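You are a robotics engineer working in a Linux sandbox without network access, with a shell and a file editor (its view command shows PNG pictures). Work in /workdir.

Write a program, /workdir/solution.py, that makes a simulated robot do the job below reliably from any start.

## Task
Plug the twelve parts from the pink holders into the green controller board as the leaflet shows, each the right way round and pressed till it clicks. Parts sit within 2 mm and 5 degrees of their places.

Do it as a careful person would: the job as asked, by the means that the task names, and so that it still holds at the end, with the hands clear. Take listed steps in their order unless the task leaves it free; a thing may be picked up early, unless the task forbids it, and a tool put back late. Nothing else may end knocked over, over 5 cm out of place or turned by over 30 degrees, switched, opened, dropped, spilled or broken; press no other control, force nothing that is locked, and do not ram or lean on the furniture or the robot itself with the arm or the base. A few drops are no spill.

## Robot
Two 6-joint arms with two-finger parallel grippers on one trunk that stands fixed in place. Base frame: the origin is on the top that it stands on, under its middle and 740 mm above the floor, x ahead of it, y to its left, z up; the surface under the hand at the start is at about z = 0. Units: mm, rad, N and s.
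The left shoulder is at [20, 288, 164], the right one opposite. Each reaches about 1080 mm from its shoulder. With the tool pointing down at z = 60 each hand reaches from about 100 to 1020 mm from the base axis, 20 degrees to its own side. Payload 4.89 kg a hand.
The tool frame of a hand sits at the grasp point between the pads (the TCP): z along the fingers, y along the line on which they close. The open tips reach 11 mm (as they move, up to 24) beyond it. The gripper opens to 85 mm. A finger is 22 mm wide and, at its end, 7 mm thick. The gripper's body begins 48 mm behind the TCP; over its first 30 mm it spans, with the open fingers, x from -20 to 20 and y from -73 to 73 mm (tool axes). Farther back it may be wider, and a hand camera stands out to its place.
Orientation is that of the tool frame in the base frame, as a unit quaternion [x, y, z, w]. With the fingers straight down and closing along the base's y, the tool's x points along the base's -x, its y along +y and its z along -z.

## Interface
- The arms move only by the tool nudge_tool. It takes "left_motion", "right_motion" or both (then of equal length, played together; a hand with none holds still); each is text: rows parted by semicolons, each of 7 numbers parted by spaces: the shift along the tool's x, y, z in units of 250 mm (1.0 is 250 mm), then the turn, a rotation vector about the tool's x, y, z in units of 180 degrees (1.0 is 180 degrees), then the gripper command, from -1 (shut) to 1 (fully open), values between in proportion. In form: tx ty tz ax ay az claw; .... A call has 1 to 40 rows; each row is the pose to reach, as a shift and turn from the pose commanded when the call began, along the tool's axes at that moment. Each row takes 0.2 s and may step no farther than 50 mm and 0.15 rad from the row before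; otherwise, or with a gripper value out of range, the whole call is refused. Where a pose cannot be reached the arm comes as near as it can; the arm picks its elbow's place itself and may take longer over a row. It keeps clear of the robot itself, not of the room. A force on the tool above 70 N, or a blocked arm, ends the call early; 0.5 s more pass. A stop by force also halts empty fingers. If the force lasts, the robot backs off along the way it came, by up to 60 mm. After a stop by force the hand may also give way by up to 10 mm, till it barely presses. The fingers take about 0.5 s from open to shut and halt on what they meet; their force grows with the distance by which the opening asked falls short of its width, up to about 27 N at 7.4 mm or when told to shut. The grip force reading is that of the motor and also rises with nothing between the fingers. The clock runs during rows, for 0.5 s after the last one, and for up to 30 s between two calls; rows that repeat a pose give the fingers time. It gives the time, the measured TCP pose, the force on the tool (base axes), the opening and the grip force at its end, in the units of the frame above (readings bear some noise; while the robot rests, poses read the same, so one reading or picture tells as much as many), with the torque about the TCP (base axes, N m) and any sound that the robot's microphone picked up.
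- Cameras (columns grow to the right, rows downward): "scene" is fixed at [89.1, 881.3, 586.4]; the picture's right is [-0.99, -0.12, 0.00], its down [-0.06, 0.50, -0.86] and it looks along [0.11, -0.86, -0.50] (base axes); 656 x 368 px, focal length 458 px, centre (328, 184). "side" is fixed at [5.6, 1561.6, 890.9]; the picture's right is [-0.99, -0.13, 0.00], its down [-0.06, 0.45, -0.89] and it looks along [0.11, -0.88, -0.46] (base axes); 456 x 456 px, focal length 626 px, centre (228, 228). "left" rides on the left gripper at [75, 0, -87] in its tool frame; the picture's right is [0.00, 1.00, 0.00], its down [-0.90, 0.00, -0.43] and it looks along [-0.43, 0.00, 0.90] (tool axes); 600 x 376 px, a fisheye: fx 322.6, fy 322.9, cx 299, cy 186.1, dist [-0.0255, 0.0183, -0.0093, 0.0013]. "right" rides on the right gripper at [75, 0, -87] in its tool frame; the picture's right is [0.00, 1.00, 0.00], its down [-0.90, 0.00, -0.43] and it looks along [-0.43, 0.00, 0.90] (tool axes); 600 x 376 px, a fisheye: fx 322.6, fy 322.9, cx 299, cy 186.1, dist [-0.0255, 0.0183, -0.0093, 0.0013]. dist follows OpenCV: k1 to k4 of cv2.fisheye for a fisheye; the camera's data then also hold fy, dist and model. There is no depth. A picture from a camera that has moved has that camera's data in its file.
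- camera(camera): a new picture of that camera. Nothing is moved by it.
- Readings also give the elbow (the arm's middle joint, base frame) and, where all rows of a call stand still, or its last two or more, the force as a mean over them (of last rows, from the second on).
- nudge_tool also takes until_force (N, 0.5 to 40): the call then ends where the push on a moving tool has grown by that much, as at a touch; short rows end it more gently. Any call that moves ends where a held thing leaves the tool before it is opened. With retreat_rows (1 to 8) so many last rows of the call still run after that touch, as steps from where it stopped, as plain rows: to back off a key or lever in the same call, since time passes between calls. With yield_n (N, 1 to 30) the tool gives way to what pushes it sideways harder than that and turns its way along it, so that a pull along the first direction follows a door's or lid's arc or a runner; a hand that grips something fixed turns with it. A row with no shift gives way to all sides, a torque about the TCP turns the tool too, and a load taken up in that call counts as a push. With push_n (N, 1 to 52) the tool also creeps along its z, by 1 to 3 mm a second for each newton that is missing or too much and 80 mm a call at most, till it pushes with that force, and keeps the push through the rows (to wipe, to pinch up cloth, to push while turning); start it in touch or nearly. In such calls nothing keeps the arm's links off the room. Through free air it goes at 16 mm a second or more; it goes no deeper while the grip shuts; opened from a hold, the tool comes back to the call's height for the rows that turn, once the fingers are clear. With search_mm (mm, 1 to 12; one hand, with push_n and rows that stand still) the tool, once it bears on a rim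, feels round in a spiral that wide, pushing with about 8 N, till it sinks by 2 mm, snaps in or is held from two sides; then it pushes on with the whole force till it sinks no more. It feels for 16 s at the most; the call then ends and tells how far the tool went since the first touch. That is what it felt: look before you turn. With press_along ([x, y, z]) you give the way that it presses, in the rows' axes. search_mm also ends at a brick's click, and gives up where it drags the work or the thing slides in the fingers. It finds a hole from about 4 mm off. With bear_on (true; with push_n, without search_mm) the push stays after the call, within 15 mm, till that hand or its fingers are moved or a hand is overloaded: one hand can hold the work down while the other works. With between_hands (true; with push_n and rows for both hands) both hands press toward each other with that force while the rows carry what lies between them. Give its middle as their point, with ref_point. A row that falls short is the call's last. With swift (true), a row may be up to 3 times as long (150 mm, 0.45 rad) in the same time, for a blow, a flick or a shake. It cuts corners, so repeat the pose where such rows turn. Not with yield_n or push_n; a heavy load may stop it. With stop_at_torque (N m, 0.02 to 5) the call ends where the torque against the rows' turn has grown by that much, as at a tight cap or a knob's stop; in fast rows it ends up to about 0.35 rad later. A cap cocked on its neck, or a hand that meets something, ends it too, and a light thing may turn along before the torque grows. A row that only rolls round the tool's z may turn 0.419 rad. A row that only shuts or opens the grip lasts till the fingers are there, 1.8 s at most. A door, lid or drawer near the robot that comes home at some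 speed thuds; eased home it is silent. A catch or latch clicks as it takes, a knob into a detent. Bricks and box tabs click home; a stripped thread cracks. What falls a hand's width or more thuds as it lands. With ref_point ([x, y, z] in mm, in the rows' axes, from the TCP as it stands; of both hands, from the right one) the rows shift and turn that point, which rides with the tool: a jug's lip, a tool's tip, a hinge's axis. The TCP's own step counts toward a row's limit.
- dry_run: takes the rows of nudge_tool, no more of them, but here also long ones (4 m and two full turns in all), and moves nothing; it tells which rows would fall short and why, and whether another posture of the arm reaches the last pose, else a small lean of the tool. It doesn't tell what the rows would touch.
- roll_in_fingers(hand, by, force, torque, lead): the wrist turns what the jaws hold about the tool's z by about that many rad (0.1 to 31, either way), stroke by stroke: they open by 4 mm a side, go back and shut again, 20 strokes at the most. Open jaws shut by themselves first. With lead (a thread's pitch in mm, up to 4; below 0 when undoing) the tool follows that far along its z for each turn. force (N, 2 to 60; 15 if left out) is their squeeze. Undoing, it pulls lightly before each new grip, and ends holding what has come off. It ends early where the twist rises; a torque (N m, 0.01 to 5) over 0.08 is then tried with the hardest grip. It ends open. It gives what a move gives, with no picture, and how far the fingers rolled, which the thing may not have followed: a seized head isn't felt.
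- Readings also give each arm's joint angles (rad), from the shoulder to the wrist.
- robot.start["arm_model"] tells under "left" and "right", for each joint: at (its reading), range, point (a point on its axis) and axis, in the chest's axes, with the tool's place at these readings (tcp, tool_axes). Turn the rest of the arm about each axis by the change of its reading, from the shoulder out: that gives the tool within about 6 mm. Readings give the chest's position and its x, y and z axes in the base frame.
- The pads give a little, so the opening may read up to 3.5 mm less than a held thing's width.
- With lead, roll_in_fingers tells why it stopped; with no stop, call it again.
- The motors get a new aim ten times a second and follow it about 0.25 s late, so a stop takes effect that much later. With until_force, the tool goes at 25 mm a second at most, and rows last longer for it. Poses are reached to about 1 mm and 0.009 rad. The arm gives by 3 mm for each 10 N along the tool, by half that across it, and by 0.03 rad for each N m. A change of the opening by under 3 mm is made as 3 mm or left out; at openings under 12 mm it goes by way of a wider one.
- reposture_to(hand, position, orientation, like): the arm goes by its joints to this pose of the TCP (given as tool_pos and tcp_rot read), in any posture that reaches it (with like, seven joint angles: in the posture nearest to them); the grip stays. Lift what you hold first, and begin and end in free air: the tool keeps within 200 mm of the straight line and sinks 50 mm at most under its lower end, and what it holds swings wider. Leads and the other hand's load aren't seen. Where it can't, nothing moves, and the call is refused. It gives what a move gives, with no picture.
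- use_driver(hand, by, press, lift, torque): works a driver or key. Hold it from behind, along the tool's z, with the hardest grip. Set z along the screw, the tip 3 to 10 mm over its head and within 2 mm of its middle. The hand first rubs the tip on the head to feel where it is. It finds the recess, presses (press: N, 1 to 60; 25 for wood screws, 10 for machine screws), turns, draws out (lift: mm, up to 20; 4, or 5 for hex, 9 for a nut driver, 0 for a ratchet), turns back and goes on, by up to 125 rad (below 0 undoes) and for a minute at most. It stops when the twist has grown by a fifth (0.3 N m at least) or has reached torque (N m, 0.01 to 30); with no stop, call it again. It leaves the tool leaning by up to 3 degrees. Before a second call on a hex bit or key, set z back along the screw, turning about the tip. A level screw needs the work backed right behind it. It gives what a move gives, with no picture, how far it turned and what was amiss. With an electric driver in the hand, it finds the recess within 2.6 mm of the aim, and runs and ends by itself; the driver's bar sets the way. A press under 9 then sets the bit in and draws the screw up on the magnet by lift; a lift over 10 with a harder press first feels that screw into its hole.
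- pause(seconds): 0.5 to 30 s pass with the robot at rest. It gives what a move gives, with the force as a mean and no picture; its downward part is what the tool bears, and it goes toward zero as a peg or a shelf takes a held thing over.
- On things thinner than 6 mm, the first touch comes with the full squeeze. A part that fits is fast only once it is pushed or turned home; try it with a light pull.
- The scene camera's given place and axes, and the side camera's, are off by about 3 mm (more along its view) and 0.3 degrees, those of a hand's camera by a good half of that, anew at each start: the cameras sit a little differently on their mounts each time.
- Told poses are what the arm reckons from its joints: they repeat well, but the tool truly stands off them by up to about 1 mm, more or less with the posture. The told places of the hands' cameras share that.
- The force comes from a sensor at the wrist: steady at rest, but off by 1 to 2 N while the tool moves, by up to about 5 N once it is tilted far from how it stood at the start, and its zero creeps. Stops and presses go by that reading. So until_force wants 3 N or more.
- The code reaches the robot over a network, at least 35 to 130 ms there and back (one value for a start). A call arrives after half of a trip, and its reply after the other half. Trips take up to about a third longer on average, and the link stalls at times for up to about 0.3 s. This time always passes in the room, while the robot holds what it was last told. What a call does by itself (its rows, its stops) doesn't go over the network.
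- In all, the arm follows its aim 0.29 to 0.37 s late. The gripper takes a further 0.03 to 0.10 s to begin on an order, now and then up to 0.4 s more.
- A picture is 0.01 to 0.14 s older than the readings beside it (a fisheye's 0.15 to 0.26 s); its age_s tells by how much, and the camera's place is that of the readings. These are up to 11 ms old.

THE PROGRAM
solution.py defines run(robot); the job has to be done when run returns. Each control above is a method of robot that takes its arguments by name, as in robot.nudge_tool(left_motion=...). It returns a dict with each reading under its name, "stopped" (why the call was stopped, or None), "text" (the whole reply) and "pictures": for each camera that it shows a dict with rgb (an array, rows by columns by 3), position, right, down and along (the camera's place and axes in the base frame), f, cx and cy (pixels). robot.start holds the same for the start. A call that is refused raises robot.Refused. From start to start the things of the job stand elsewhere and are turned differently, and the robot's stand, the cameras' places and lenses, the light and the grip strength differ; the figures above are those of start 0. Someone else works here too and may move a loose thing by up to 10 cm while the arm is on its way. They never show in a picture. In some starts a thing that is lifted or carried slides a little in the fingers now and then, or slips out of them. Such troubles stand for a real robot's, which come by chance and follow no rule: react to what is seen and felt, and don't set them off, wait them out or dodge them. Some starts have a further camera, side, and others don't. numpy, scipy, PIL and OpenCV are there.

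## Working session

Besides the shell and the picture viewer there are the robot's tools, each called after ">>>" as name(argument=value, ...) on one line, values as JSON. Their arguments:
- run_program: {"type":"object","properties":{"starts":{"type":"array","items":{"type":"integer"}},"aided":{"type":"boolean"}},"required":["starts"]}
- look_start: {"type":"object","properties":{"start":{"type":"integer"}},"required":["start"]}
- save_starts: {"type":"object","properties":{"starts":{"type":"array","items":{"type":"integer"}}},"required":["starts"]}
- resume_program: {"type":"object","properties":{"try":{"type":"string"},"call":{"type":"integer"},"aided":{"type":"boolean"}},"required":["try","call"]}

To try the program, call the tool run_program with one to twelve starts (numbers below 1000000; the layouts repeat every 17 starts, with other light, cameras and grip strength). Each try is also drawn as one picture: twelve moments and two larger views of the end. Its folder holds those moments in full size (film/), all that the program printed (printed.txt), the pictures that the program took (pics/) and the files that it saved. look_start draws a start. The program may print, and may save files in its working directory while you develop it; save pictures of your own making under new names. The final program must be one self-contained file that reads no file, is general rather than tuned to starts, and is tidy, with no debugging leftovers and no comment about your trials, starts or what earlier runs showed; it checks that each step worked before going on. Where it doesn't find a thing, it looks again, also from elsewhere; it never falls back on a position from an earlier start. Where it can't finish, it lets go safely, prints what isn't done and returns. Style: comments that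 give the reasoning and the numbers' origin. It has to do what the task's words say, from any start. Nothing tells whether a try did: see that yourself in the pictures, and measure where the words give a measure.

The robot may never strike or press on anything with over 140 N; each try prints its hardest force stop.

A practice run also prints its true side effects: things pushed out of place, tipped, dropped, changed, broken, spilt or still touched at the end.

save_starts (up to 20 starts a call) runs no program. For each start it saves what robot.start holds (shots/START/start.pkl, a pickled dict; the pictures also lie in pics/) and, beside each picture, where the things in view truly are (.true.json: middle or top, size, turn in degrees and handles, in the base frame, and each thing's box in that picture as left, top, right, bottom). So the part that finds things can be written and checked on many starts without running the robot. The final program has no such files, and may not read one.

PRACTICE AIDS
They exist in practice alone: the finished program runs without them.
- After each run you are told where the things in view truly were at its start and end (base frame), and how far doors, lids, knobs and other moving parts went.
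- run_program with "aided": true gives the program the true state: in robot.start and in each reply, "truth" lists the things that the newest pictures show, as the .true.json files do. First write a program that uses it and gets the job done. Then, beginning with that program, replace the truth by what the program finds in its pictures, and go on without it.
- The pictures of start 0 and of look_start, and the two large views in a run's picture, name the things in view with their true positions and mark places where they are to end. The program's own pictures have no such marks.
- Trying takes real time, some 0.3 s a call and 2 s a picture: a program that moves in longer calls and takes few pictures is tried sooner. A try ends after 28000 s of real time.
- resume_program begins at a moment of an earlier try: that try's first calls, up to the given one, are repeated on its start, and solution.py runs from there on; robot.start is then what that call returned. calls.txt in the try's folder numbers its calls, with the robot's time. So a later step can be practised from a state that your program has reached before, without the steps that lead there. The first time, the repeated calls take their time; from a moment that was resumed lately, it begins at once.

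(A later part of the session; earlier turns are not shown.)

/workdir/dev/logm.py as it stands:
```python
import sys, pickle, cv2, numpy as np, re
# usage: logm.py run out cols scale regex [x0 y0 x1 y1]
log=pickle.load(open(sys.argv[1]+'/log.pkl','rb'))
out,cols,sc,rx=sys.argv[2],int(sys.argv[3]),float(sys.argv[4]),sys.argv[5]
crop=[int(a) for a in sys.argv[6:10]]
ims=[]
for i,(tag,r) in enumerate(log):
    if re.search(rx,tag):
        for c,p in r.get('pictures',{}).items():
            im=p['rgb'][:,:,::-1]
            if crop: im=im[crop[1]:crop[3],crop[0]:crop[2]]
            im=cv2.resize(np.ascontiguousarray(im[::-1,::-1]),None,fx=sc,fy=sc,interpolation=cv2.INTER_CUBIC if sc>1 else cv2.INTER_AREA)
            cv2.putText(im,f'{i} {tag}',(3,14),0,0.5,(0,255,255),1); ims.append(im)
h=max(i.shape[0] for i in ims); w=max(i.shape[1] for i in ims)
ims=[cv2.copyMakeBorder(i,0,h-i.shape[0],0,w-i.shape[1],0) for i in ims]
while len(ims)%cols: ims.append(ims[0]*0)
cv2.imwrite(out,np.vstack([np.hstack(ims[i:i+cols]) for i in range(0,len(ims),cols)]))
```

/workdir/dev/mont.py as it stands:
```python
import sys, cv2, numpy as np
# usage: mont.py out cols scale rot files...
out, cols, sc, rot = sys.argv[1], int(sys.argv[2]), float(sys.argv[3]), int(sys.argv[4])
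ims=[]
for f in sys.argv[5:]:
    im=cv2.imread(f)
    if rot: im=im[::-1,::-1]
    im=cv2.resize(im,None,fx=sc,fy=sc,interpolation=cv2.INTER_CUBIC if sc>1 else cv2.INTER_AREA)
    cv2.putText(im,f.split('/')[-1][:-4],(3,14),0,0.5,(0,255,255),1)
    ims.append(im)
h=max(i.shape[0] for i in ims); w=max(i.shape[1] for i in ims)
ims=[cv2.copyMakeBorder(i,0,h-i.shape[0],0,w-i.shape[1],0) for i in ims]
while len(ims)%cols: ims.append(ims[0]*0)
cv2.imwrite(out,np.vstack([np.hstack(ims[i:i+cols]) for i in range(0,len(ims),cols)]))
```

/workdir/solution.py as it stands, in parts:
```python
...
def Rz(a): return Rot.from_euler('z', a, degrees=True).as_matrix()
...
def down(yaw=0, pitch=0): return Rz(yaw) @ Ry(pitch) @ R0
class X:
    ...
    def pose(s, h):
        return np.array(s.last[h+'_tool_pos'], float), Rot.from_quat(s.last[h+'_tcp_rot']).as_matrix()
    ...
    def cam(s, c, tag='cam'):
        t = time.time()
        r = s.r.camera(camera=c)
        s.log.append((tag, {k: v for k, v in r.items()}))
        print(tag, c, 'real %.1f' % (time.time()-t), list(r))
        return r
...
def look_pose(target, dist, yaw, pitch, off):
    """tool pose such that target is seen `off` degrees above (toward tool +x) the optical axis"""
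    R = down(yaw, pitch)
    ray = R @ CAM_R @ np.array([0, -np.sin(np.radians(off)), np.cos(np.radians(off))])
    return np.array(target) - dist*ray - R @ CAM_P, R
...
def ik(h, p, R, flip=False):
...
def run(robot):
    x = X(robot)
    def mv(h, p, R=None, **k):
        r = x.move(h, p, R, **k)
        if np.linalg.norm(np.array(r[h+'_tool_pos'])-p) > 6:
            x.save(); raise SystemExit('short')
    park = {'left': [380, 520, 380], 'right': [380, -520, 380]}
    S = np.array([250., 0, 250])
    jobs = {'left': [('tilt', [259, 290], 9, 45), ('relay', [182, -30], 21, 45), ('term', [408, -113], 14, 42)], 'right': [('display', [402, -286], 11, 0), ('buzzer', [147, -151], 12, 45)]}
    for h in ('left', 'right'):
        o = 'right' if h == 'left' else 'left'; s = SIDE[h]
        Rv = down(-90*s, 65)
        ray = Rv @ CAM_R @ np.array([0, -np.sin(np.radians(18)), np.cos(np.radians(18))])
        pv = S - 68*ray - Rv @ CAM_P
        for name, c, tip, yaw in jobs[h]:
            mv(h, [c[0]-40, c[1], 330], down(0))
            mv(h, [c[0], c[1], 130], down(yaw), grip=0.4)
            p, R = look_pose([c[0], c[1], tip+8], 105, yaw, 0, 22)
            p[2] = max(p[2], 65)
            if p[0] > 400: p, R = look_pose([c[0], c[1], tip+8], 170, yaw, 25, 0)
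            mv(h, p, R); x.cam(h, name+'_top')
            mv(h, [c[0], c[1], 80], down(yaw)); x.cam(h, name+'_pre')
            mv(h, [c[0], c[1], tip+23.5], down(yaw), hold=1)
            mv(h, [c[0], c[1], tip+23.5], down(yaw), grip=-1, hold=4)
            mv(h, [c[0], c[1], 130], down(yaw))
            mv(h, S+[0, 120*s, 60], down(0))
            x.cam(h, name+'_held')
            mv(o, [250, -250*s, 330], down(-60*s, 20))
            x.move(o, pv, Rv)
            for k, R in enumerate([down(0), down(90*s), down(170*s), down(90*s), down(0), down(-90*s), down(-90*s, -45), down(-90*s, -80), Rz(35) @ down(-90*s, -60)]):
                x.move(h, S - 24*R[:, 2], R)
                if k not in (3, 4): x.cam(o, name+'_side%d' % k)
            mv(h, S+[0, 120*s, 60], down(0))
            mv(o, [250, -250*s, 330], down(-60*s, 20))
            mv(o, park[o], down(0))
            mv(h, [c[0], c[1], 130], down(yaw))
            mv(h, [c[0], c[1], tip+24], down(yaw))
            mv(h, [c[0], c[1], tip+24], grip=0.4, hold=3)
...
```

View /workdir/v/a.png

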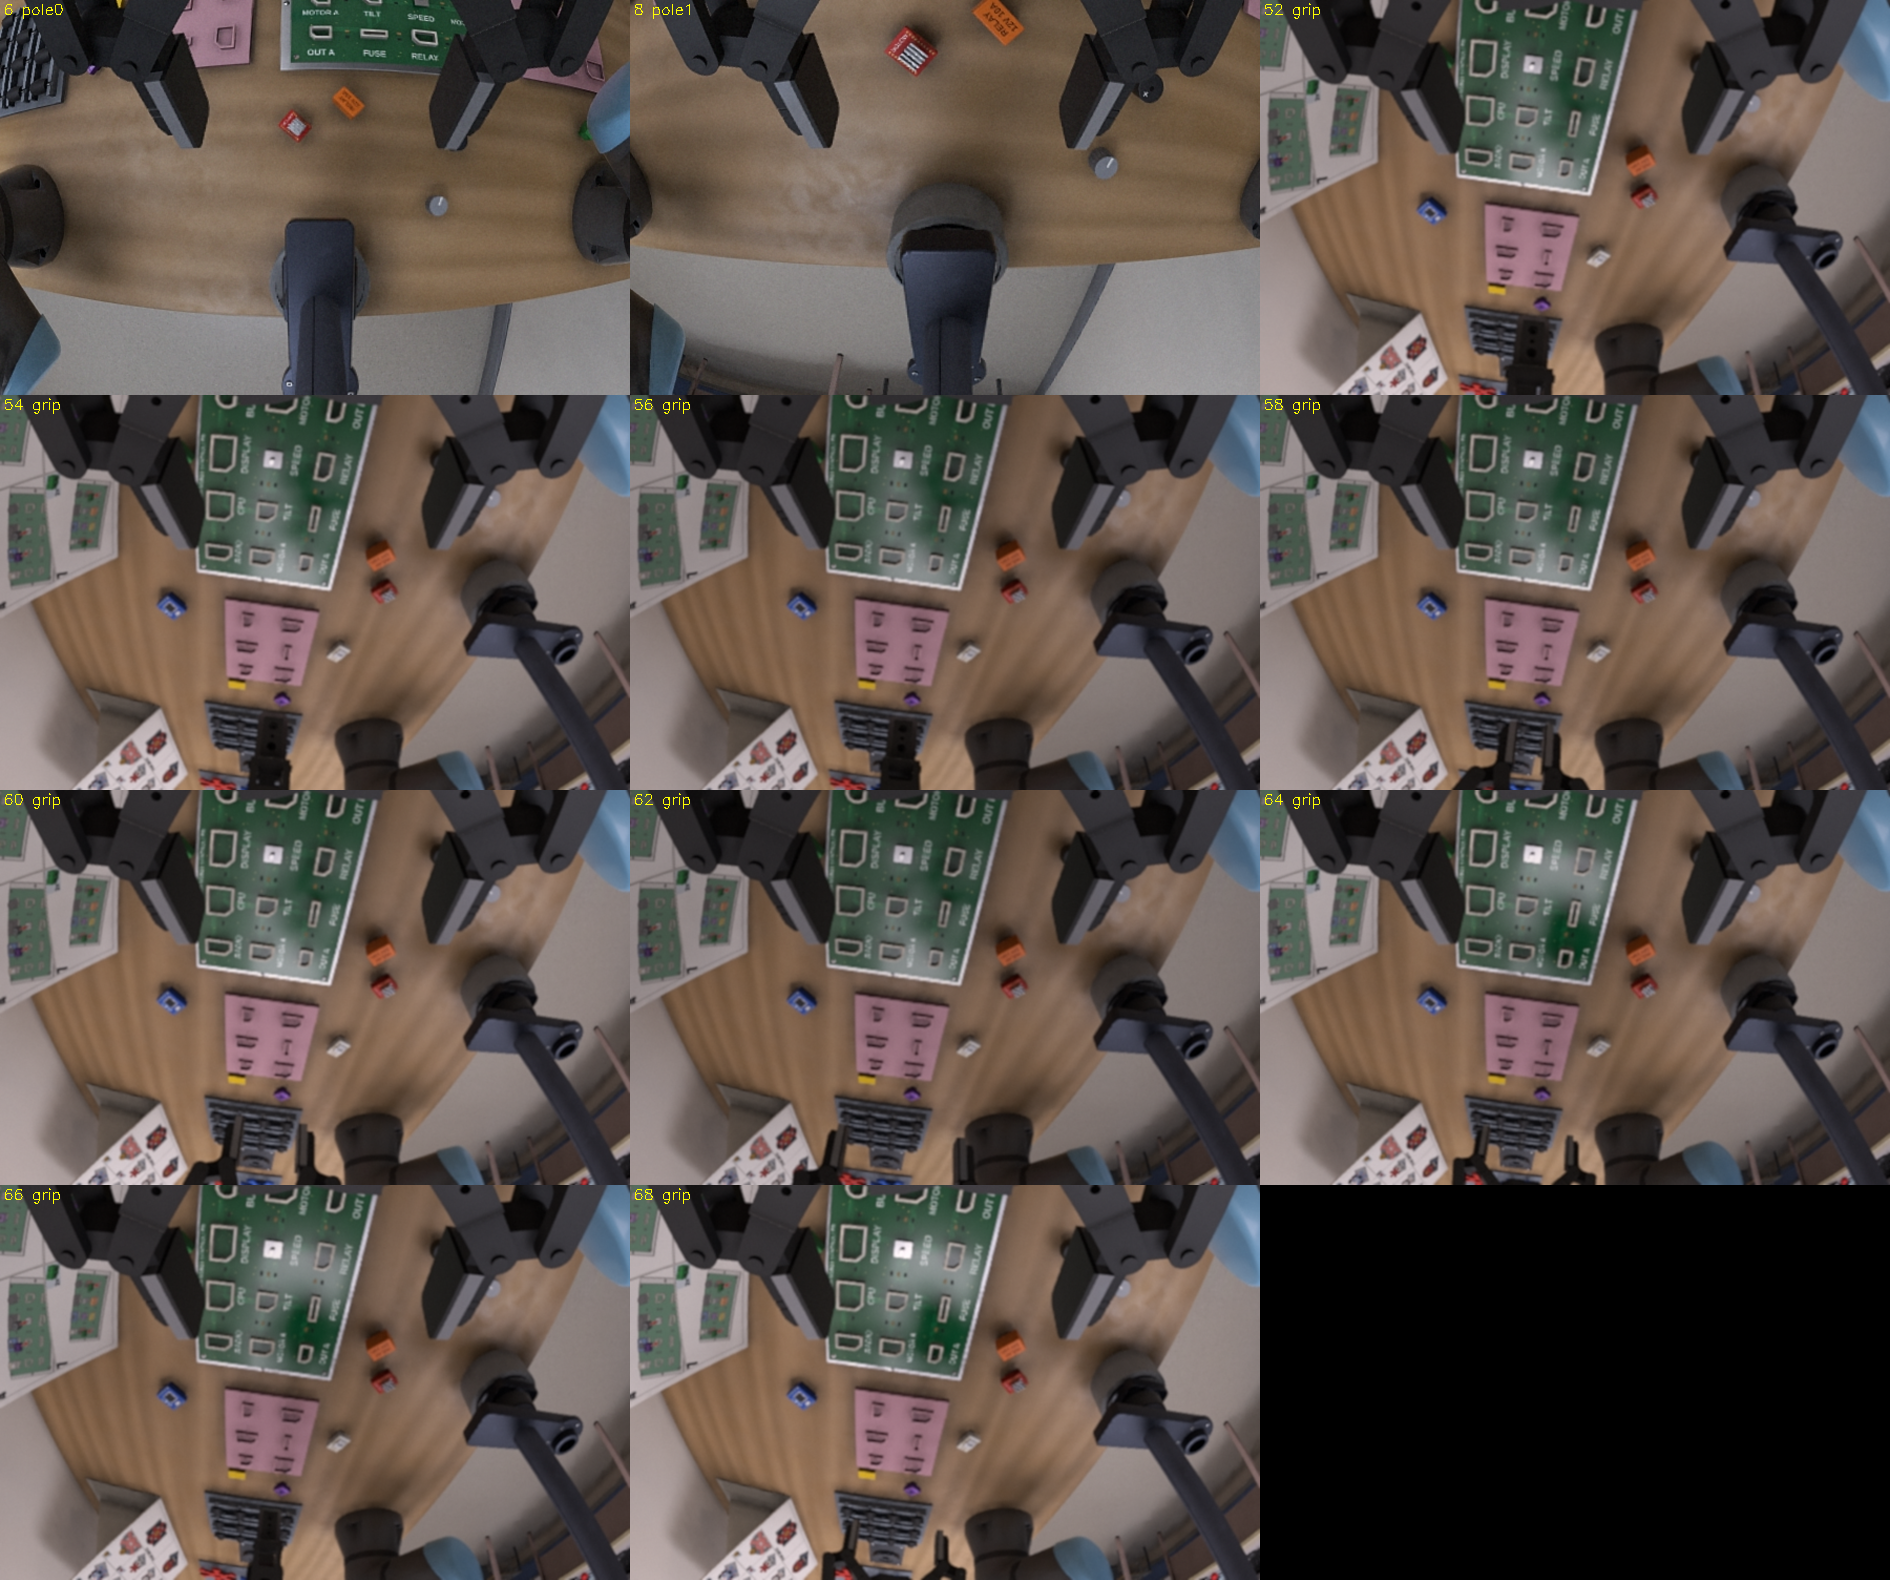

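View /workdir/v/b.png

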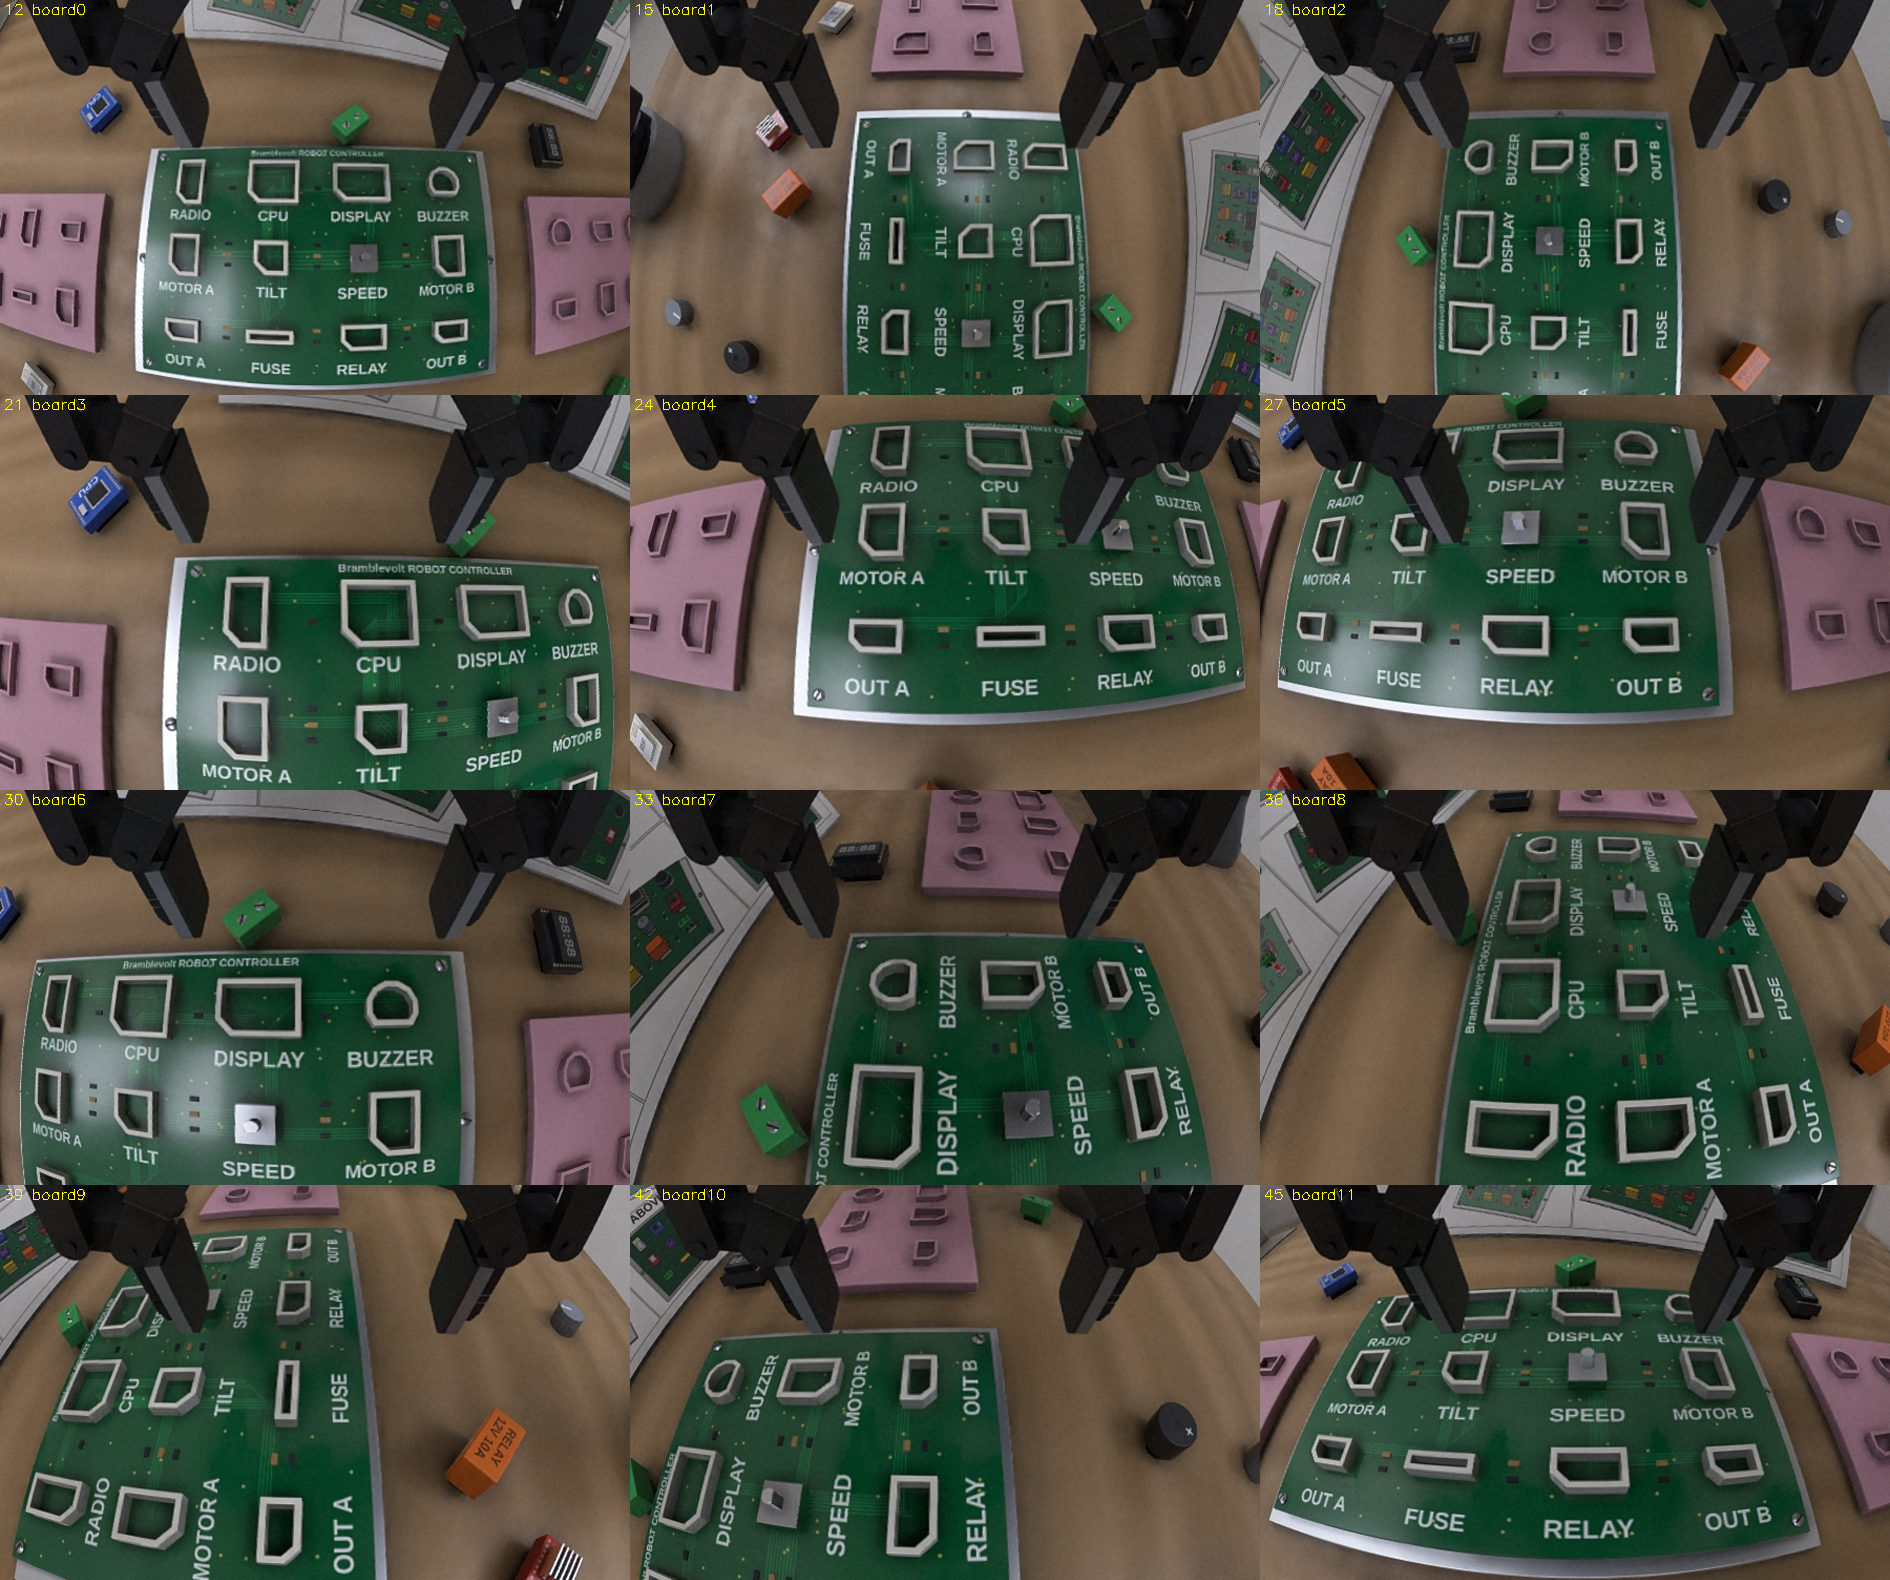

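```bash
cd /workdir; python3 - <<'EOF'
import pickle
for run in ('runs/009_start4','runs/010_start4'):
    log=pickle.load(open(run+'/log.pkl','rb'))
    print(log[-1][1]['text'])
log=pickle.load(open('runs/006_start17/log.pkl','rb'))
print(log[238][1]['text'])
EOF
python3 - <<'EOF'
s=open('solution.py').read()
s=s.replace("'left': [('tilt', [259, 290], 9, 45), ","'left': [").replace("'right': [('display'","'right': [('tilt', [259, 290], 9, 45), ('display'")
s=s.replace("    S = np.array([250., 0, 250])\n","""    S = np.array([250., 0, 250])
    p0, Ra = x.pose('left')
    for p, R in (([259, 290, 30], down(0)), ([200, 400, 30], down(0, 30)), ([200, 400, 30], down(90)), ([60, 50, 30], down(0)), ([300, -600, 30], down(0)), ([300, 100, -50], down(0))):
        row = list(Ra.T@(np.array(p)-p0)/250) + list(Rot.from_matrix(Ra.T@R).as_rotvec()/np.pi) + [1]
        t = time.time(); r = robot.dry_run(left_motion=' '.join('%.5f' % v for v in row)); print(p, ik('left', np.array(p), R), r, time.time()-t)
""")
open('solution.py','w').write(s)
EOF
```

```text
time_s: 107.4
left_tool_pos: [259.1, 290.1, 40.3]
left_tcp_rot: [0.383, 0.924, 0.001, -0.002]
left_force: [0.1, -0.2, 0.2]
left_wrist_torque: [0.03, 0.02, 0.0]
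left_finger_gap: 59.3
left_grasp_force: 0.0
left_joint angles: [-0.017, -0.487, 0.0, 2.773, 2.285, 1.573, -0.803]
left_elbow: [-137.8, 410.0, 540.1]
left hand out of reach, approached as far as the arm can: row 2 (row 2: the arm would meet the robot's body; short by 7.0 mm and 0.0 rad)
right_tool_pos: [380.1, -519.8, 378.8]
right_tcp_rot: [0.001, 1.0, 0.001, 0.0]
right_force: [0.2, -0.6, 0.1]
right_wrist_torque: [0.05, 0.02, 0.01]
right_finger_gap: 85.1
right_grasp_force: 0.1
right_joint angles: [-0.714, -0.433, 0.0, 1.82, 1.388, 1.569, -0.714]
right_elbow: [-70.1, -297.9, 550.0]
left joints allow a turn about the tool's z of: [2.269, -3.84]
chest position: [0.1, 0.0, 163.8]
chest axes: [[1.0, 0.0, 0.0], [0.0, 1.0, 0.0], [0.0, 0.0, 1.0]]
time_s: 107.2
left_tool_pos: [259.9, 289.9, 41.0]
left_tcp_rot: [-0.381, 0.925, -0.002, 0.0]
left_force: [0.3, 0.1, 0.3]
left_wrist_torque: [-0.01, 0.04, 0.01]
left_finger_gap: 59.3
left_grasp_force: 0.1
left_joint angles: [-0.024, -0.492, 0.0, 2.773, 2.281, 1.567, 0.757]
left_elbow: [-140.9, 408.1, 538.8]
left hand out of reach, approached as far as the arm can: row 2 (row 2: the arm would meet the robot's body; short by 9.0 mm and 0.0 rad)
right_tool_pos: [379.9, -519.7, 378.8]
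right_tcp_rot: [0.001, 1.0, 0.001, 0.0]
right_force: [0.1, -0.5, -0.2]
right_wrist_torque: [0.04, 0.02, 0.01]
right_finger_gap: 85.1
right_grasp_force: 0.1
right_joint angles: [-0.714, -0.433, 0.0, 1.82, 1.388, 1.569, -0.714]
right_elbow: [-69.9, -298.0, 550.1]
left joints allow a turn about the tool's z of: [3.665, -2.269]
chest position: [0.1, 0.0, 163.8]
chest axes: [[1.0, 0.0, 0.0], [0.0, 1.0, 0.0], [0.0, 0.0, 1.0]]
time_s: 363.9
left_tool_pos: [211.3, -311.3, 133.1]
left_tcp_rot: [0.86, 0.511, -0.001, -0.002]
left_force: [0.3, 0.2, 0.1]
left_wrist_torque: [-0.03, 0.05, 0.0]
left_finger_gap: 0.0
left_grasp_force: 31.7
left_joint angles: [1.185, 0.667, 0.0, 1.222, 1.887, 1.567, -0.885]
left_elbow: [152.1, 174.0, 498.1]
left hand out of reach, approached as far as the arm can: row 16 (row 16: the arm would meet the other arm; short by 9.0 mm and 0.035 rad)
right_tool_pos: [450.2, -329.2, 330.7]
right_tcp_rot: [0.0, 1.0, 0.001, 0.002]
right_force: [-0.2, -0.6, 0.2]
right_wrist_torque: [0.08, -0.03, -0.01]
right_finger_gap: 85.1
right_grasp_force: 0.0
right_joint angles: [-0.113, -0.274, 0.0, 1.847, 1.576, 1.569, -0.113]
right_elbow: [-54.0, -400.1, 572.8]
left joints allow a turn about the tool's z of: [2.094, 0.0]
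chest position: [-0.1, 0.0, 164.1]
chest axes: [[1.0, 0.0, 0.0], [0.0, 1.0, 0.0], [0.0, 0.0, 1.0]]
```

>>> resume_program(try="runs/009_start4", call=72, aided=true)

```text
start 4: the program crashed; ended at 139 s after 36 calls; force stops 0; side effects: ctl relay is still touched; picture: runs/011_start4/film.png
truly, at the start (base frame, mm): radio card middle [192.0, 146.0, 10.0], turned -26.0 degrees; processor module middle [434.0, 101.0, 8.0], turned 137.0 degrees; display module middle [402.0, -286.0, 10.0], turned 180.0 degrees; buzzer middle [147.0, -151.0, 10.0], turned 45.0 degrees; motor driver middle [159.0, 25.0, 12.0], turned 138.0 degrees; tilt sensor middle [259.0, 290.0, 8.0], turned -45.0 degrees; speed knob middle [75.0, -128.0, 9.0], turned -108.0 degrees; motor driver middle [237.0, -463.0, 12.0], turned 38.0 degrees; terminal block middle [408.0, -113.0, 11.0], turned 132.0 degrees; fuse middle [340.0, 272.0, 5.0], turned 1.0 degrees; relay middle [182.0, -30.0, 14.0], turned 45.0 degrees; terminal block middle [174.0, -365.0, 11.0], turned -37.0 degrees; controller leaflet middle [571.0, -189.0, 133.0], turned -99.0 degrees; roller middle [378.0, 380.0, 22.0], turned 0.0 degrees; roller middle [332.0, 380.0, 22.0], turned 0.0 degrees; roller middle [378.0, 440.0, 22.0], turned 0.0 degrees
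truly, at the end (base frame, mm): radio card middle [192.0, 146.0, 10.0], turned -26.0 degrees; processor module middle [434.0, 101.0, 8.0], turned 137.0 degrees; display module middle [402.0, -286.0, 10.0], turned 180.0 degrees; buzzer middle [147.0, -151.0, 10.0], turned 45.0 degrees; motor driver middle [159.0, 25.0, 12.0], turned 138.0 degrees; tilt sensor middle [259.0, 290.0, 8.0], turned -45.0 degrees; speed knob middle [75.0, -128.0, 9.0], turned -108.0 degrees; motor driver middle [237.0, -463.0, 12.0], turned 38.0 degrees; terminal block middle [408.0, -113.0, 11.0], turned 132.0 degrees; fuse middle [340.0, 272.0, 5.0], turned 1.0 degrees; relay middle [251.0, -6.0, 250.0], turned -82.0 degrees; terminal block middle [174.0, -365.0, 11.0], turned -37.0 degrees; module holder middle [295.0, 160.0, 8.0], turned -90.0 degrees; controller leaflet middle [571.0, -189.0, 133.0], turned -99.0 degrees; module holder middle [295.0, -340.0, 8.0], turned -90.0 degrees; roller middle [240.0, 380.0, 22.0], turned 0.0 degrees
 None pics [] t 109.2 real 1.1
move left aim [182.  -30.   44.5] at [181.3, -29.7, 44.9] F [0.0, -0.4, 3.0] gap 16.7 stopped None pics [] t 110.9 real 2.6
move left aim [182 -30 130] at [182.0, -29.6, 129.4] F [0.1, -0.1, -0.5] gap 16.7 stopped None pics [] t 112.2 real 3.1
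move left aim [250. 120. 310.] at [249.4, 120.7, 309.8] F [-0.3, -0.2, -0.5] gap 16.7 stopped None pics [] t 114.2 real 3.7
relay_held left real 1.6 ['stopped', 'text', 'taken', 'truth', 'pictures']
move right aim [ 250 -250  330] at [249.4, -250.8, 329.9] F [-0.3, 1.2, 0.4] gap 85.1 stopped None pics [] t 116.6 real 3.2
move right aim [250.   -10.23 181.76] at [251.4, -9.4, 183.4] F [5.5, 2.2, 2.6] gap 85.1 stopped None pics [] t 119.2 real 3.3
move left aim [250.   0. 274.] at [250.1, -0.6, 273.5] F [0.4, 0.2, -0.1] gap 16.7 stopped None pics [] t 120.7 real 2.7
relay_side0 right real 2.4 ['stopped', 'text', 'taken', 'truth', 'pictures']
move left aim [250.   0. 274.] at [250.4, 0.4, 273.7] F [0.1, -0.2, -0.3] gap 16.7 stopped None pics [] t 123.8 real 4.5
relay_side1 right real 1.6 ['stopped', 'text', 'taken', 'truth', 'pictures']
move left aim [250.   0. 274.] at [251.7, 1.4, 273.7] F [-0.3, 0.1, -0.3] gap 16.7 stopped None pics [] t 125.6 real 2.1
relay_side2 right real 2.1 ['stopped', 'text', 'taken', 'truth', 'pictures']
move left aim [250.   0. 274.] at [249.8, -0.9, 273.9] F [0.4, 0.0, 0.0] gap 16.7 stopped None pics [] t 127.3 real 2.2
move left aim [250.   0. 274.] at [249.9, 0.1, 274.1] F [-0.2, -0.1, -0.3] gap 16.7 stopped None pics [] t 130.4 real 4.5
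move left aim [250.   0. 274.] at [250.0, 0.0, 274.1] F [0.0, 0.0, -0.1] gap 16.7 stopped None pics [] t 133.5 real 3.9
relay_side5 right real 2.0 ['stopped', 'text', 'taken', 'truth', 'pictures']
move left aim [250.    16.97 266.97] at [249.4, 17.9, 267.3] F [0.4, -0.7, 0.3] gap 16.7 stopped None pics [] t 135.4 real 2.8
relay_side6 right real 1.7 ['stopped', 'text', 'taken', 'truth', 'pictures']
move left aim [250.    23.64 254.17] at [250.0, 22.8, 255.1] F [0.4, -0.5, -0.1] gap 16.7 stopped None pics [] t 137.2 real 2.4
relay_side7 right real 1.7 ['stopped', 'text', 'taken', 'truth', 'pictures']
move left aim [238.08  17.03 262.  ] at [250.2, 22.6, 254.8] F [0.2, -0.3, -0.3] gap 16.7 stopped None pics [] t 138.2 real 1.3
relay_side8 right real 1.5 ['stopped', 'text', 'taken', 'truth', 'pictures']
move left aim [250. 120. 310.] at [250.2, 25.8, 256.2] F [0.7, -0.1, -0.6] gap 16.7 stopped None pics [] t 139.1 real 1.6
short
```

```bash
cd /workdir; head -6 runs/011_start4/printed.txt | cut -c1-900; python3 - <<'EOF'
import pickle
log=pickle.load(open('runs/011_start4/log.pkl','rb'))
for tag,r in log:
    for l in r['text'].split('\n'):
        if 'reach' in l or 'block' in l: print(tag,l, r['left_joint angles'], r['right_joint angles'])
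EOF
python3 dev/logm.py runs/011_start4 v/a.png 4 0.8 'relay'
```

```text
[259, 290, 30] [-0.02 -0.44  2.79  2.35  1.57 -0.02] {'stopped': None, 'text': "left hand would fall short: row 1 (row 1: the arm would meet the robot's body; short by 14.0 mm and 0.0 rad; no clear posture reaches the last pose from here; it does with the tool turned by [-0.192, 0.192, 0.0] rad about the base axes)", 'left hand would fall short': "row 1 (row 1: the arm would meet the robot's body; short by 14.0 mm and 0.0 rad; no clear posture reaches the last pose from here; it does with the tool turned by [-0.192, 0.192, 0.0] rad about the base axes)", 'truth': [{'name': 'radio card', 'centre': [192.0, 146.0, 10.0], 'size': [20.0, 32.0, 19.0], 'yaw': -26.0, 'tilt': 0, 'foot_top_z': [0.0, 19.0]}, {'name': 'processor module', 'centre': [434.0, 101.0, 8.0], 'size': [34.0, 30.0, 16.0], 'yaw': 137.0, 'tilt': 0, 'foot_top_z': [0.0, 16.0]}, {'name': 'display module', 'centre': [402.0, -286.0,
[200, 400, 30] [-0.46 -0.33  2.7   1.89  1.8  -0.41] {'stopped': None, 'text': 'every row is in reach', 'every row is in reach': '', 'truth': [{'name': 'radio card', 'centre': [192.0, 146.0, 10.0], 'size': [20.0, 32.0, 19.0], 'yaw': -26.0, 'tilt': 0, 'foot_top_z': [0.0, 19.0]}, {'name': 'processor module', 'centre': [434.0, 101.0, 8.0], 'size': [34.0, 30.0, 16.0], 'yaw': 137.0, 'tilt': 0, 'foot_top_z': [0.0, 16.0]}, {'name': 'display module', 'centre': [402.0, -286.0, 10.0], 'size': [38.0, 26.0, 20.0], 'yaw': 180.0, 'tilt': 0, 'foot_top_z': [0.0, 20.0]}, {'name': 'buzzer', 'centre': [147.0, -151.0, 10.0], 'size': [24.0, 24.0, 20.0], 'yaw': 45.0, 'tilt': 0, 'foot_top_z': [0.0, 21.0]}, {'name': 'motor driver', 'centre': [159.0, 25.0, 12.0], 'size': [22.0, 28.0, 24.0], 'yaw': 138.0, 'tilt': 0, 'foot_top_z': [0.0, 24.0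]}, {'name': 'tilt sensor', 'centre': [259.0, 290.0, 8.0], 'size': [22.0, 
[200, 400, 30] [-1.1  -1.62  2.86  1.23  1.57  0.47] {'stopped': None, 'text': "left hand would fall short: row 1 (row 1: the arm would meet the robot's body; short by 132.0 mm and 0.506 rad; no clear posture reaches the last pose from here)", 'left hand would fall short': "row 1 (row 1: the arm would meet the robot's body; short by 132.0 mm and 0.506 rad; no clear posture reaches the last pose from here)", 'truth': [{'name': 'radio card', 'centre': [192.0, 146.0, 10.0], 'size': [20.0, 32.0, 19.0], 'yaw': -26.0, 'tilt': 0, 'foot_top_z': [0.0, 19.0]}, {'name': 'processor module', 'centre': [434.0, 101.0, 8.0], 'size': [34.0, 30.0, 16.0], 'yaw': 137.0, 'tilt': 0, 'foot_top_z': [0.0, 16.0]}, {'name': 'display module', 'centre': [402.0, -286.0, 10.0], 'size': [38.0, 26.0, 20.0], 'yaw': 180.0, 'tilt': 0, 'foot_top_z': [0.0, 20.0]}, {'name': 'buzzer', 'centre': [147.0, -151.0, 10.0], 'size': [
[60, 50, 30] [1.2  0.03 2.48 2.51 1.57 1.2 ] {'stopped': None, 'text': "left hand would fall short: row 1 (row 1: the arm would meet the robot's body; short by 10.0 mm and 0.0 rad; no clear posture reaches the last pose from here)", 'left hand would fall short': "row 1 (row 1: the arm would meet the robot's body; short by 10.0 mm and 0.0 rad; no clear posture reaches the last pose from here)", 'truth': [{'name': 'radio card', 'centre': [192.0, 146.0, 10.0], 'size': [20.0, 32.0, 19.0], 'yaw': -26.0, 'tilt': 0, 'foot_top_z': [0.0, 19.0]}, {'name': 'processor module', 'centre': [434.0, 101.0, 8.0], 'size': [34.0, 30.0, 16.0], 'yaw': 137.0, 'tilt': 0, 'foot_top_z': [0.0, 16.0]}, {'name': 'display module', 'centre': [402.0, -286.0, 10.0], 'size': [38.0, 26.0, 20.0], 'yaw': 180.0, 'tilt': 0, 'foot_top_z': [0.0, 20.0]},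 {'name': 'buzzer', 'centre': [147.0, -151.0, 10.0], 'size': [24.0, 24.0, 20
[300, -600, 30] None {'stopped': None, 'text': 'left hand would fall short: row 1 (row 1: joint 3 at its end (1 is at the shoulder); short by 149.0 mm and 0.0 rad; no clear posture reaches the last pose from here)', 'left hand would fall short': 'row 1 (row 1: joint 3 at its end (1 is at the shoulder); short by 149.0 mm and 0.0 rad; no clear posture reaches the last pose from here)', 'truth': [{'name': 'radio card', 'centre': [192.0, 146.0, 10.0], 'size': [20.0, 32.0, 19.0], 'yaw': -26.0, 'tilt': 0, 'foot_top_z': [0.0, 19.0]}, {'name': 'processor module', 'centre': [434.0, 101.0, 8.0], 'size': [34.0, 30.0, 16.0], 'yaw': 137.0, 'tilt': 0, 'foot_top_z': [0.0, 16.0]}, {'name': 'display module', 'centre': [402.0, -286.0, 10.0], 'size': [38.0, 26.0, 20.0], 'yaw': 180.0, 'tilt': 0, 'foot_top_z': [0.0, 20.0]}, {'name': 'buzzer', 'centre': [147.0, -151.0, 10.0], 'size': [24.0, 24.0, 20.0], 'yaw'
[300, 100, -50] [0.59 0.36 2.45 2.81 1.57 0.59] {'stopped': None, 'text': 'every row is in reach', 'every row is in reach': '', 'truth': [{'name': 'radio card', 'centre': [192.0, 146.0, 10.0], 'size': [20.0, 32.0, 19.0], 'yaw': -26.0, 'tilt': 0, 'foot_top_z': [0.0, 19.0]}, {'name': 'processor module', 'centre': [434.0, 101.0, 8.0], 'size': [34.0, 30.0, 16.0], 'yaw': 137.0, 'tilt': 0, 'foot_top_z': [0.0, 16.0]}, {'name': 'display module', 'centre': [402.0, -286.0, 10.0], 'size': [38.0, 26.0, 20.0], 'yaw': 180.0, 'tilt': 0, 'foot_top_z': [0.0, 20.0]}, {'name': 'buzzer', 'centre': [147.0, -151.0, 10.0], 'size': [24.0, 24.0, 20.0], 'yaw': 45.0, 'tilt': 0, 'foot_top_z': [0.0, 21.0]}, {'name': 'motor driver', 'centre': [159.0, 25.0, 12.0], 'size': [22.0, 28.0, 24.0], 'yaw': 138.0, 'tilt': 0, 'foot_top_z': [0.0, 24.0]},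 {'name': 'tilt sensor', 'centre': [259.0, 290.0, 8.0], 'size': [22.0, 22.0,
move left hand out of reach, approached as far as the arm can: row 5 (row 5: joint 6 at its end (1 is at the shoulder); short by 1.0 mm and 0.052 rad) [0.843, -0.11, 0.0, 1.864, 1.759, 1.566, 3.058] [0.269, -0.051, 0.0, 2.747, 3.227, 0.51, 2.159]
move left hand out of reach, approached as far as the arm can: row 1 (row 1: the arm would meet the robot's body; short by 3.0 mm and 0.14 rad) [0.131, -0.199, 0.0, 2.779, 3.15, 0.239, -0.983] [0.269, -0.051, 0.0, 2.747, 3.227, 0.51, 2.159]
move left hand out of reach, approached as far as the arm can: row 1 (row 1: the arm would meet the robot's body; short by 5.0 mm and 0.087 rad) [0.127, -0.241, 0.0, 2.784, 3.149, 0.274, -0.922] [0.269, -0.051, 0.0, 2.747, 3.227, 0.51, 2.159]
```

View /workdir/v/a.png

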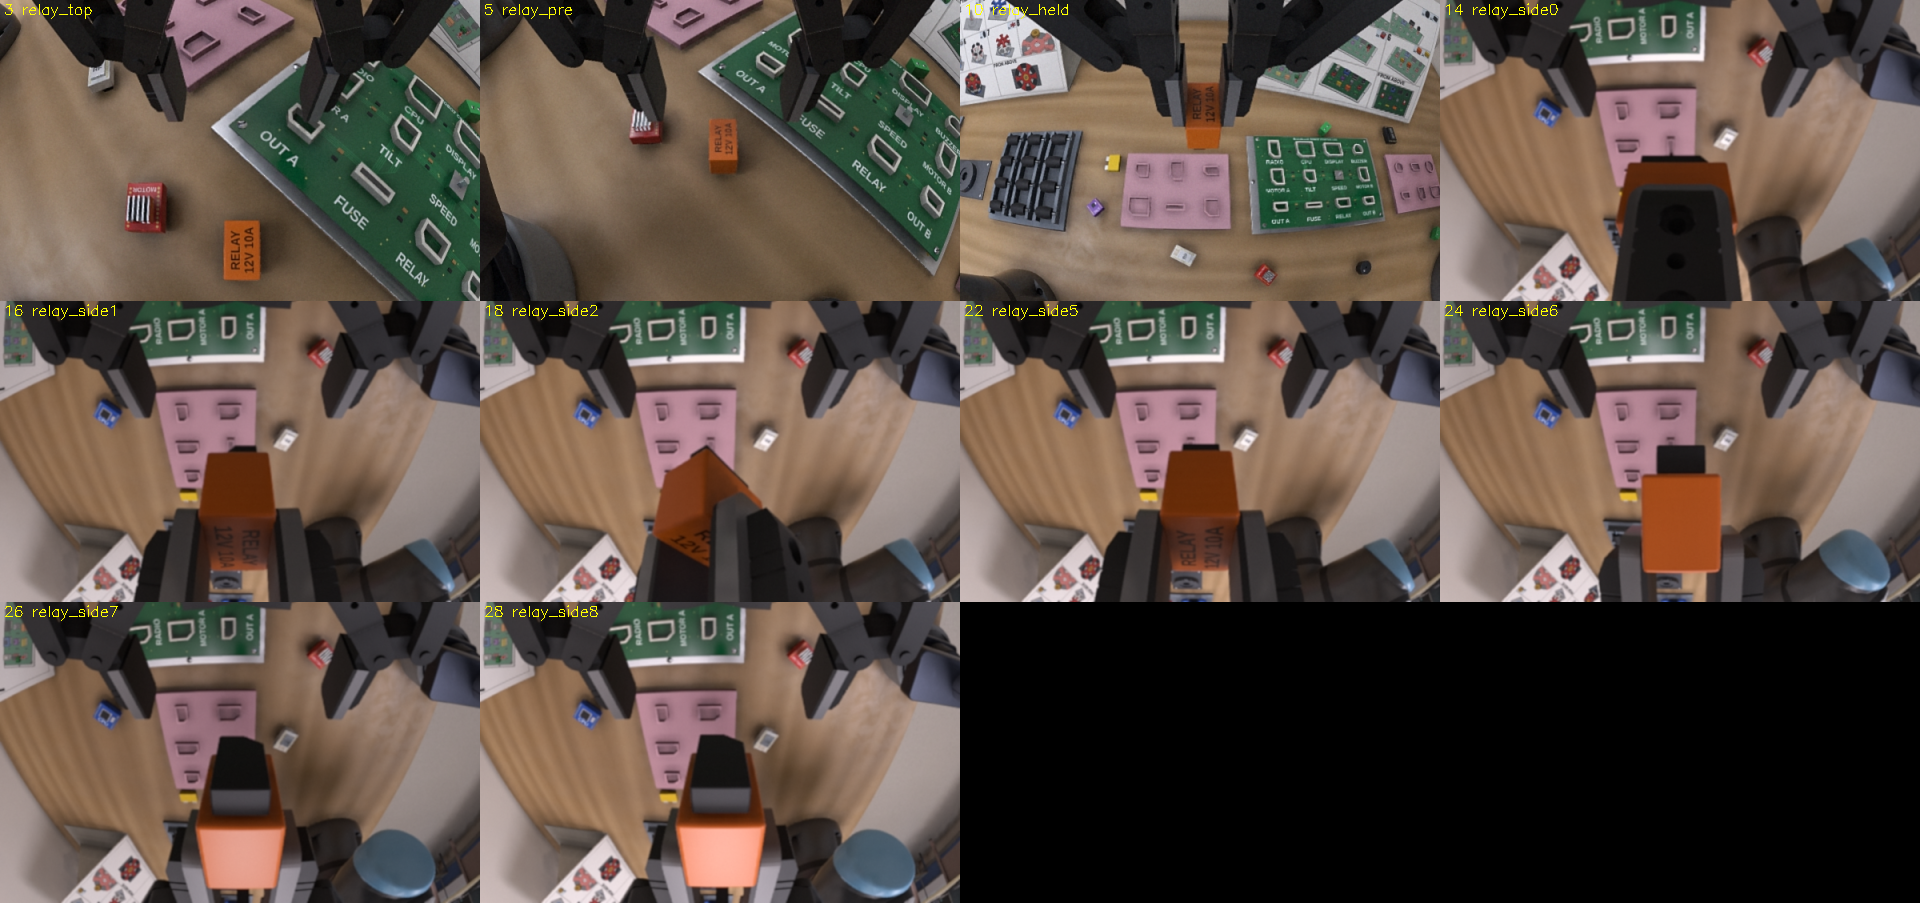

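```bash
cd /workdir; python3 - <<'EOF'
s=open('solution.py').read()
a=s.index("    p0, Ra = x.pose('left')\n    for p, R in (([259"); b=s.index("    jobs = {'left'")
s=s[:a]+"""    S = np.array([310., 0, 270])
    mv('left', [300, 200, 330]); mv('left', [300, -50, 200])
    for k, (yaw, pitch) in enumerate(((42, -20), (0, -20))):
        p, R = look_pose([408, -113, 11], 110, yaw, pitch, 5); p[2] = max(p[2], 45)
        if p[0] > 400: p[0] = 400
        mv('left', [330, -100, 120], R); mv('left', p, R); x.cam('left', 'term_table%d' % k); mv('left', [330, -100, 120], R)
    mv('left', [300, 200, 330], down(0)); mv('left', park['left'])
"""+s[b:]
s=s.replace("for h in ('left', 'right'):\n        o =","for h in ('right',):\n        o =").replace(", Rz(35) @ down(-90*s, -60)]",", down(-90*s, -45)]").replace("down(170*s)","down(160*s)").replace("down(-90*s, -80)","down(-90*s, -72)")
s=s.replace("mv(o, [250, -250*s, 330], down(-60*s, 20))","mv(o, [330, -250*s, 350], down(-60*s, 20))").replace("mv(h, S+[0, 120*s, 60], down(0))","mv(h, S+[0, 100*s, 60], down(0))")
open('solution.py','w').write(s)
EOF
```

```text
(no output)
```

>>> resume_program(try="runs/009_start4", call=72, aided=true)

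```text
start 4: the program crashed; ended at 125 s after 14 calls; force stops 0; side effects: none; picture: runs/012_start4/film.png
truly, at the start (base frame, mm): radio card middle [192.0, 146.0, 10.0], turned -26.0 degrees; processor module middle [434.0, 101.0, 8.0], turned 137.0 degrees; display module middle [402.0, -286.0, 10.0], turned 180.0 degrees; buzzer middle [147.0, -151.0, 10.0], turned 45.0 degrees; motor driver middle [159.0, 25.0, 12.0], turned 138.0 degrees; tilt sensor middle [259.0, 290.0, 8.0], turned -45.0 degrees; speed knob middle [75.0, -128.0, 9.0], turned -108.0 degrees; motor driver middle [237.0, -463.0, 12.0], turned 38.0 degrees; terminal block middle [408.0, -113.0, 11.0], turned 132.0 degrees; fuse middle [340.0, 272.0, 5.0], turned 1.0 degrees; relay middle [182.0, -30.0, 14.0], turned 45.0 degrees; terminal block middle [174.0, -365.0, 11.0], turned -37.0 degrees; controller leaflet middle [571.0, -189.0, 133.0], turned -99.0 degrees; roller middle [378.0, 380.0, 22.0], turned 0.0 degrees; roller middle [332.0, 380.0, 22.0], turned 0.0 degrees; roller middle [378.0, 440.0, 22.0], turned 0.0 degrees
truly, at the end (base frame, mm): radio card middle [192.0, 146.0, 10.0], turned -26.0 degrees; processor module middle [434.0, 101.0, 8.0], turned 137.0 degrees; display module middle [402.0, -286.0, 10.0], turned 180.0 degrees; buzzer middle [147.0, -151.0, 10.0], turned 45.0 degrees; motor driver middle [159.0, 25.0, 12.0], turned 138.0 degrees; tilt sensor middle [259.0, 290.0, 8.0], turned -45.0 degrees; speed knob middle [75.0, -128.0, 9.0], turned -108.0 degrees; motor driver middle [237.0, -463.0, 12.0], turned 38.0 degrees; terminal block middle [408.0, -113.0, 11.0], turned 132.0 degrees; fuse middle [340.0, 272.0, 5.0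], turned 1.0 degrees; relay middle [182.0, -30.0, 14.0], turned 45.0 degrees; terminal block middle [174.0, -365.0, 11.0], turned -37.0 degrees; roller middle [240.0, 380.0, 22.0], turned 0.0 degrees; roller middle [286.0, 380.0, 22.0], turned 0.0 degrees; roller middle [332.0, 380.0, 22.0], turned 0.0 degrees; roller middle [240.0, 440.0, 22.0], turned 0.0 degrees
move left aim [300 200 330] at [300.2, 199.8, 331.3] F [0.1, -0.1, 0.5] gap 85.1 stopped None pics [] t 102.0 real 1.7
move left aim [300 -50 200] at [300.0, -50.2, 200.9] F [0.1, 0.1, 0.0] gap 85.1 stopped None pics [] t 104.2 real 2.1
move left aim [ 330 -100  120] at [330.2, -101.4, 120.2] F [-0.4, 0.1, -0.4] gap 85.1 stopped None pics [] t 106.1 real 2.0
move left aim [400.   -93.71  45.  ] at [399.9, -93.3, 45.1] F [-0.1, 0.0, -0.3] gap 85.1 stopped None pics [] t 107.4 real 1.2
term_table0 left real 1.8 ['stopped', 'text', 'taken', 'truth', 'pictures']
move left aim [ 330 -100  120] at [329.3, -99.6, 119.6] F [-0.2, 0.0, -0.5] gap 85.1 stopped None pics [] t 108.8 real 1.2
move left aim [ 330 -100  120] at [330.6, -101.0, 120.0] F [0.2, 0.1, -0.7] gap 85.1 stopped None pics [] t 110.6 real 2.0
move left aim [ 400. -113.   45.] at [399.6, -112.8, 44.9] F [0.2, 0.1, -0.2] gap 85.1 stopped None pics [] t 111.9 real 1.4
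term_table1 left real 1.5 ['stopped', 'text', 'taken', 'truth', 'pictures']
move left aim [ 330 -100  120] at [329.7, -99.5, 120.2] F [0.1, 0.2, -0.6] gap 85.1 stopped None pics [] t 113.2 real 1.1
move left aim [300 200 330] at [300.6, 199.9, 329.9] F [0.2, -0.5, -0.1] gap 85.1 stopped None pics [] t 115.9 real 2.0
move left aim [380 520 380] at [380.4, 519.4, 381.9] F [0.4, -0.5, -0.1] gap 85.1 stopped None pics [] t 118.4 real 2.3
move right aim [219 290 330] at [217.0, 289.5, 330.4] F [0.1, -0.9, 0.2] gap 85.1 stopped None pics [] t 123.4 real 4.4
move right aim [259 290 130] at [235.7, 290.1, 239.8] F [-0.3, -0.4, 0.3] gap 60.0 stopped None pics [] t 124.7 real 1.0
short
```

```bash
cd /workdir; python3 - <<'EOF'
s=open('solution.py').read()
a=s.index("    mv('left', [300, 200, 330]); mv('left', [300, -50, 200])"); b=s.index("    jobs = {'left'")
s=s[:a]+"""    mv('left', [504, 247, 380]); mv('left', park['left']); mv('right', [514, -224, 380])
"""+s[b:]
a=s.index("'right': [('tilt'"); b=s.index("\n",a)
s=s[:a]+"'right': [('tilt', [163, 20], 9, 31), ('buzzer', [185, -119], 12, -1), ('display', [435, -242], 11, -58)]}"+s[b:]
s=s.replace("if p[0] > 400: p, R = look_pose([c[0], c[1], tip+8], 170, yaw, 25, 0)","")
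open('solution.py','w').write(s)
EOF
python3 dev/mont.py v/a.png 2 1 1 shots/10/pics/000_left.png shots/10/pics/000_right.png
```

```text
(no output)
```

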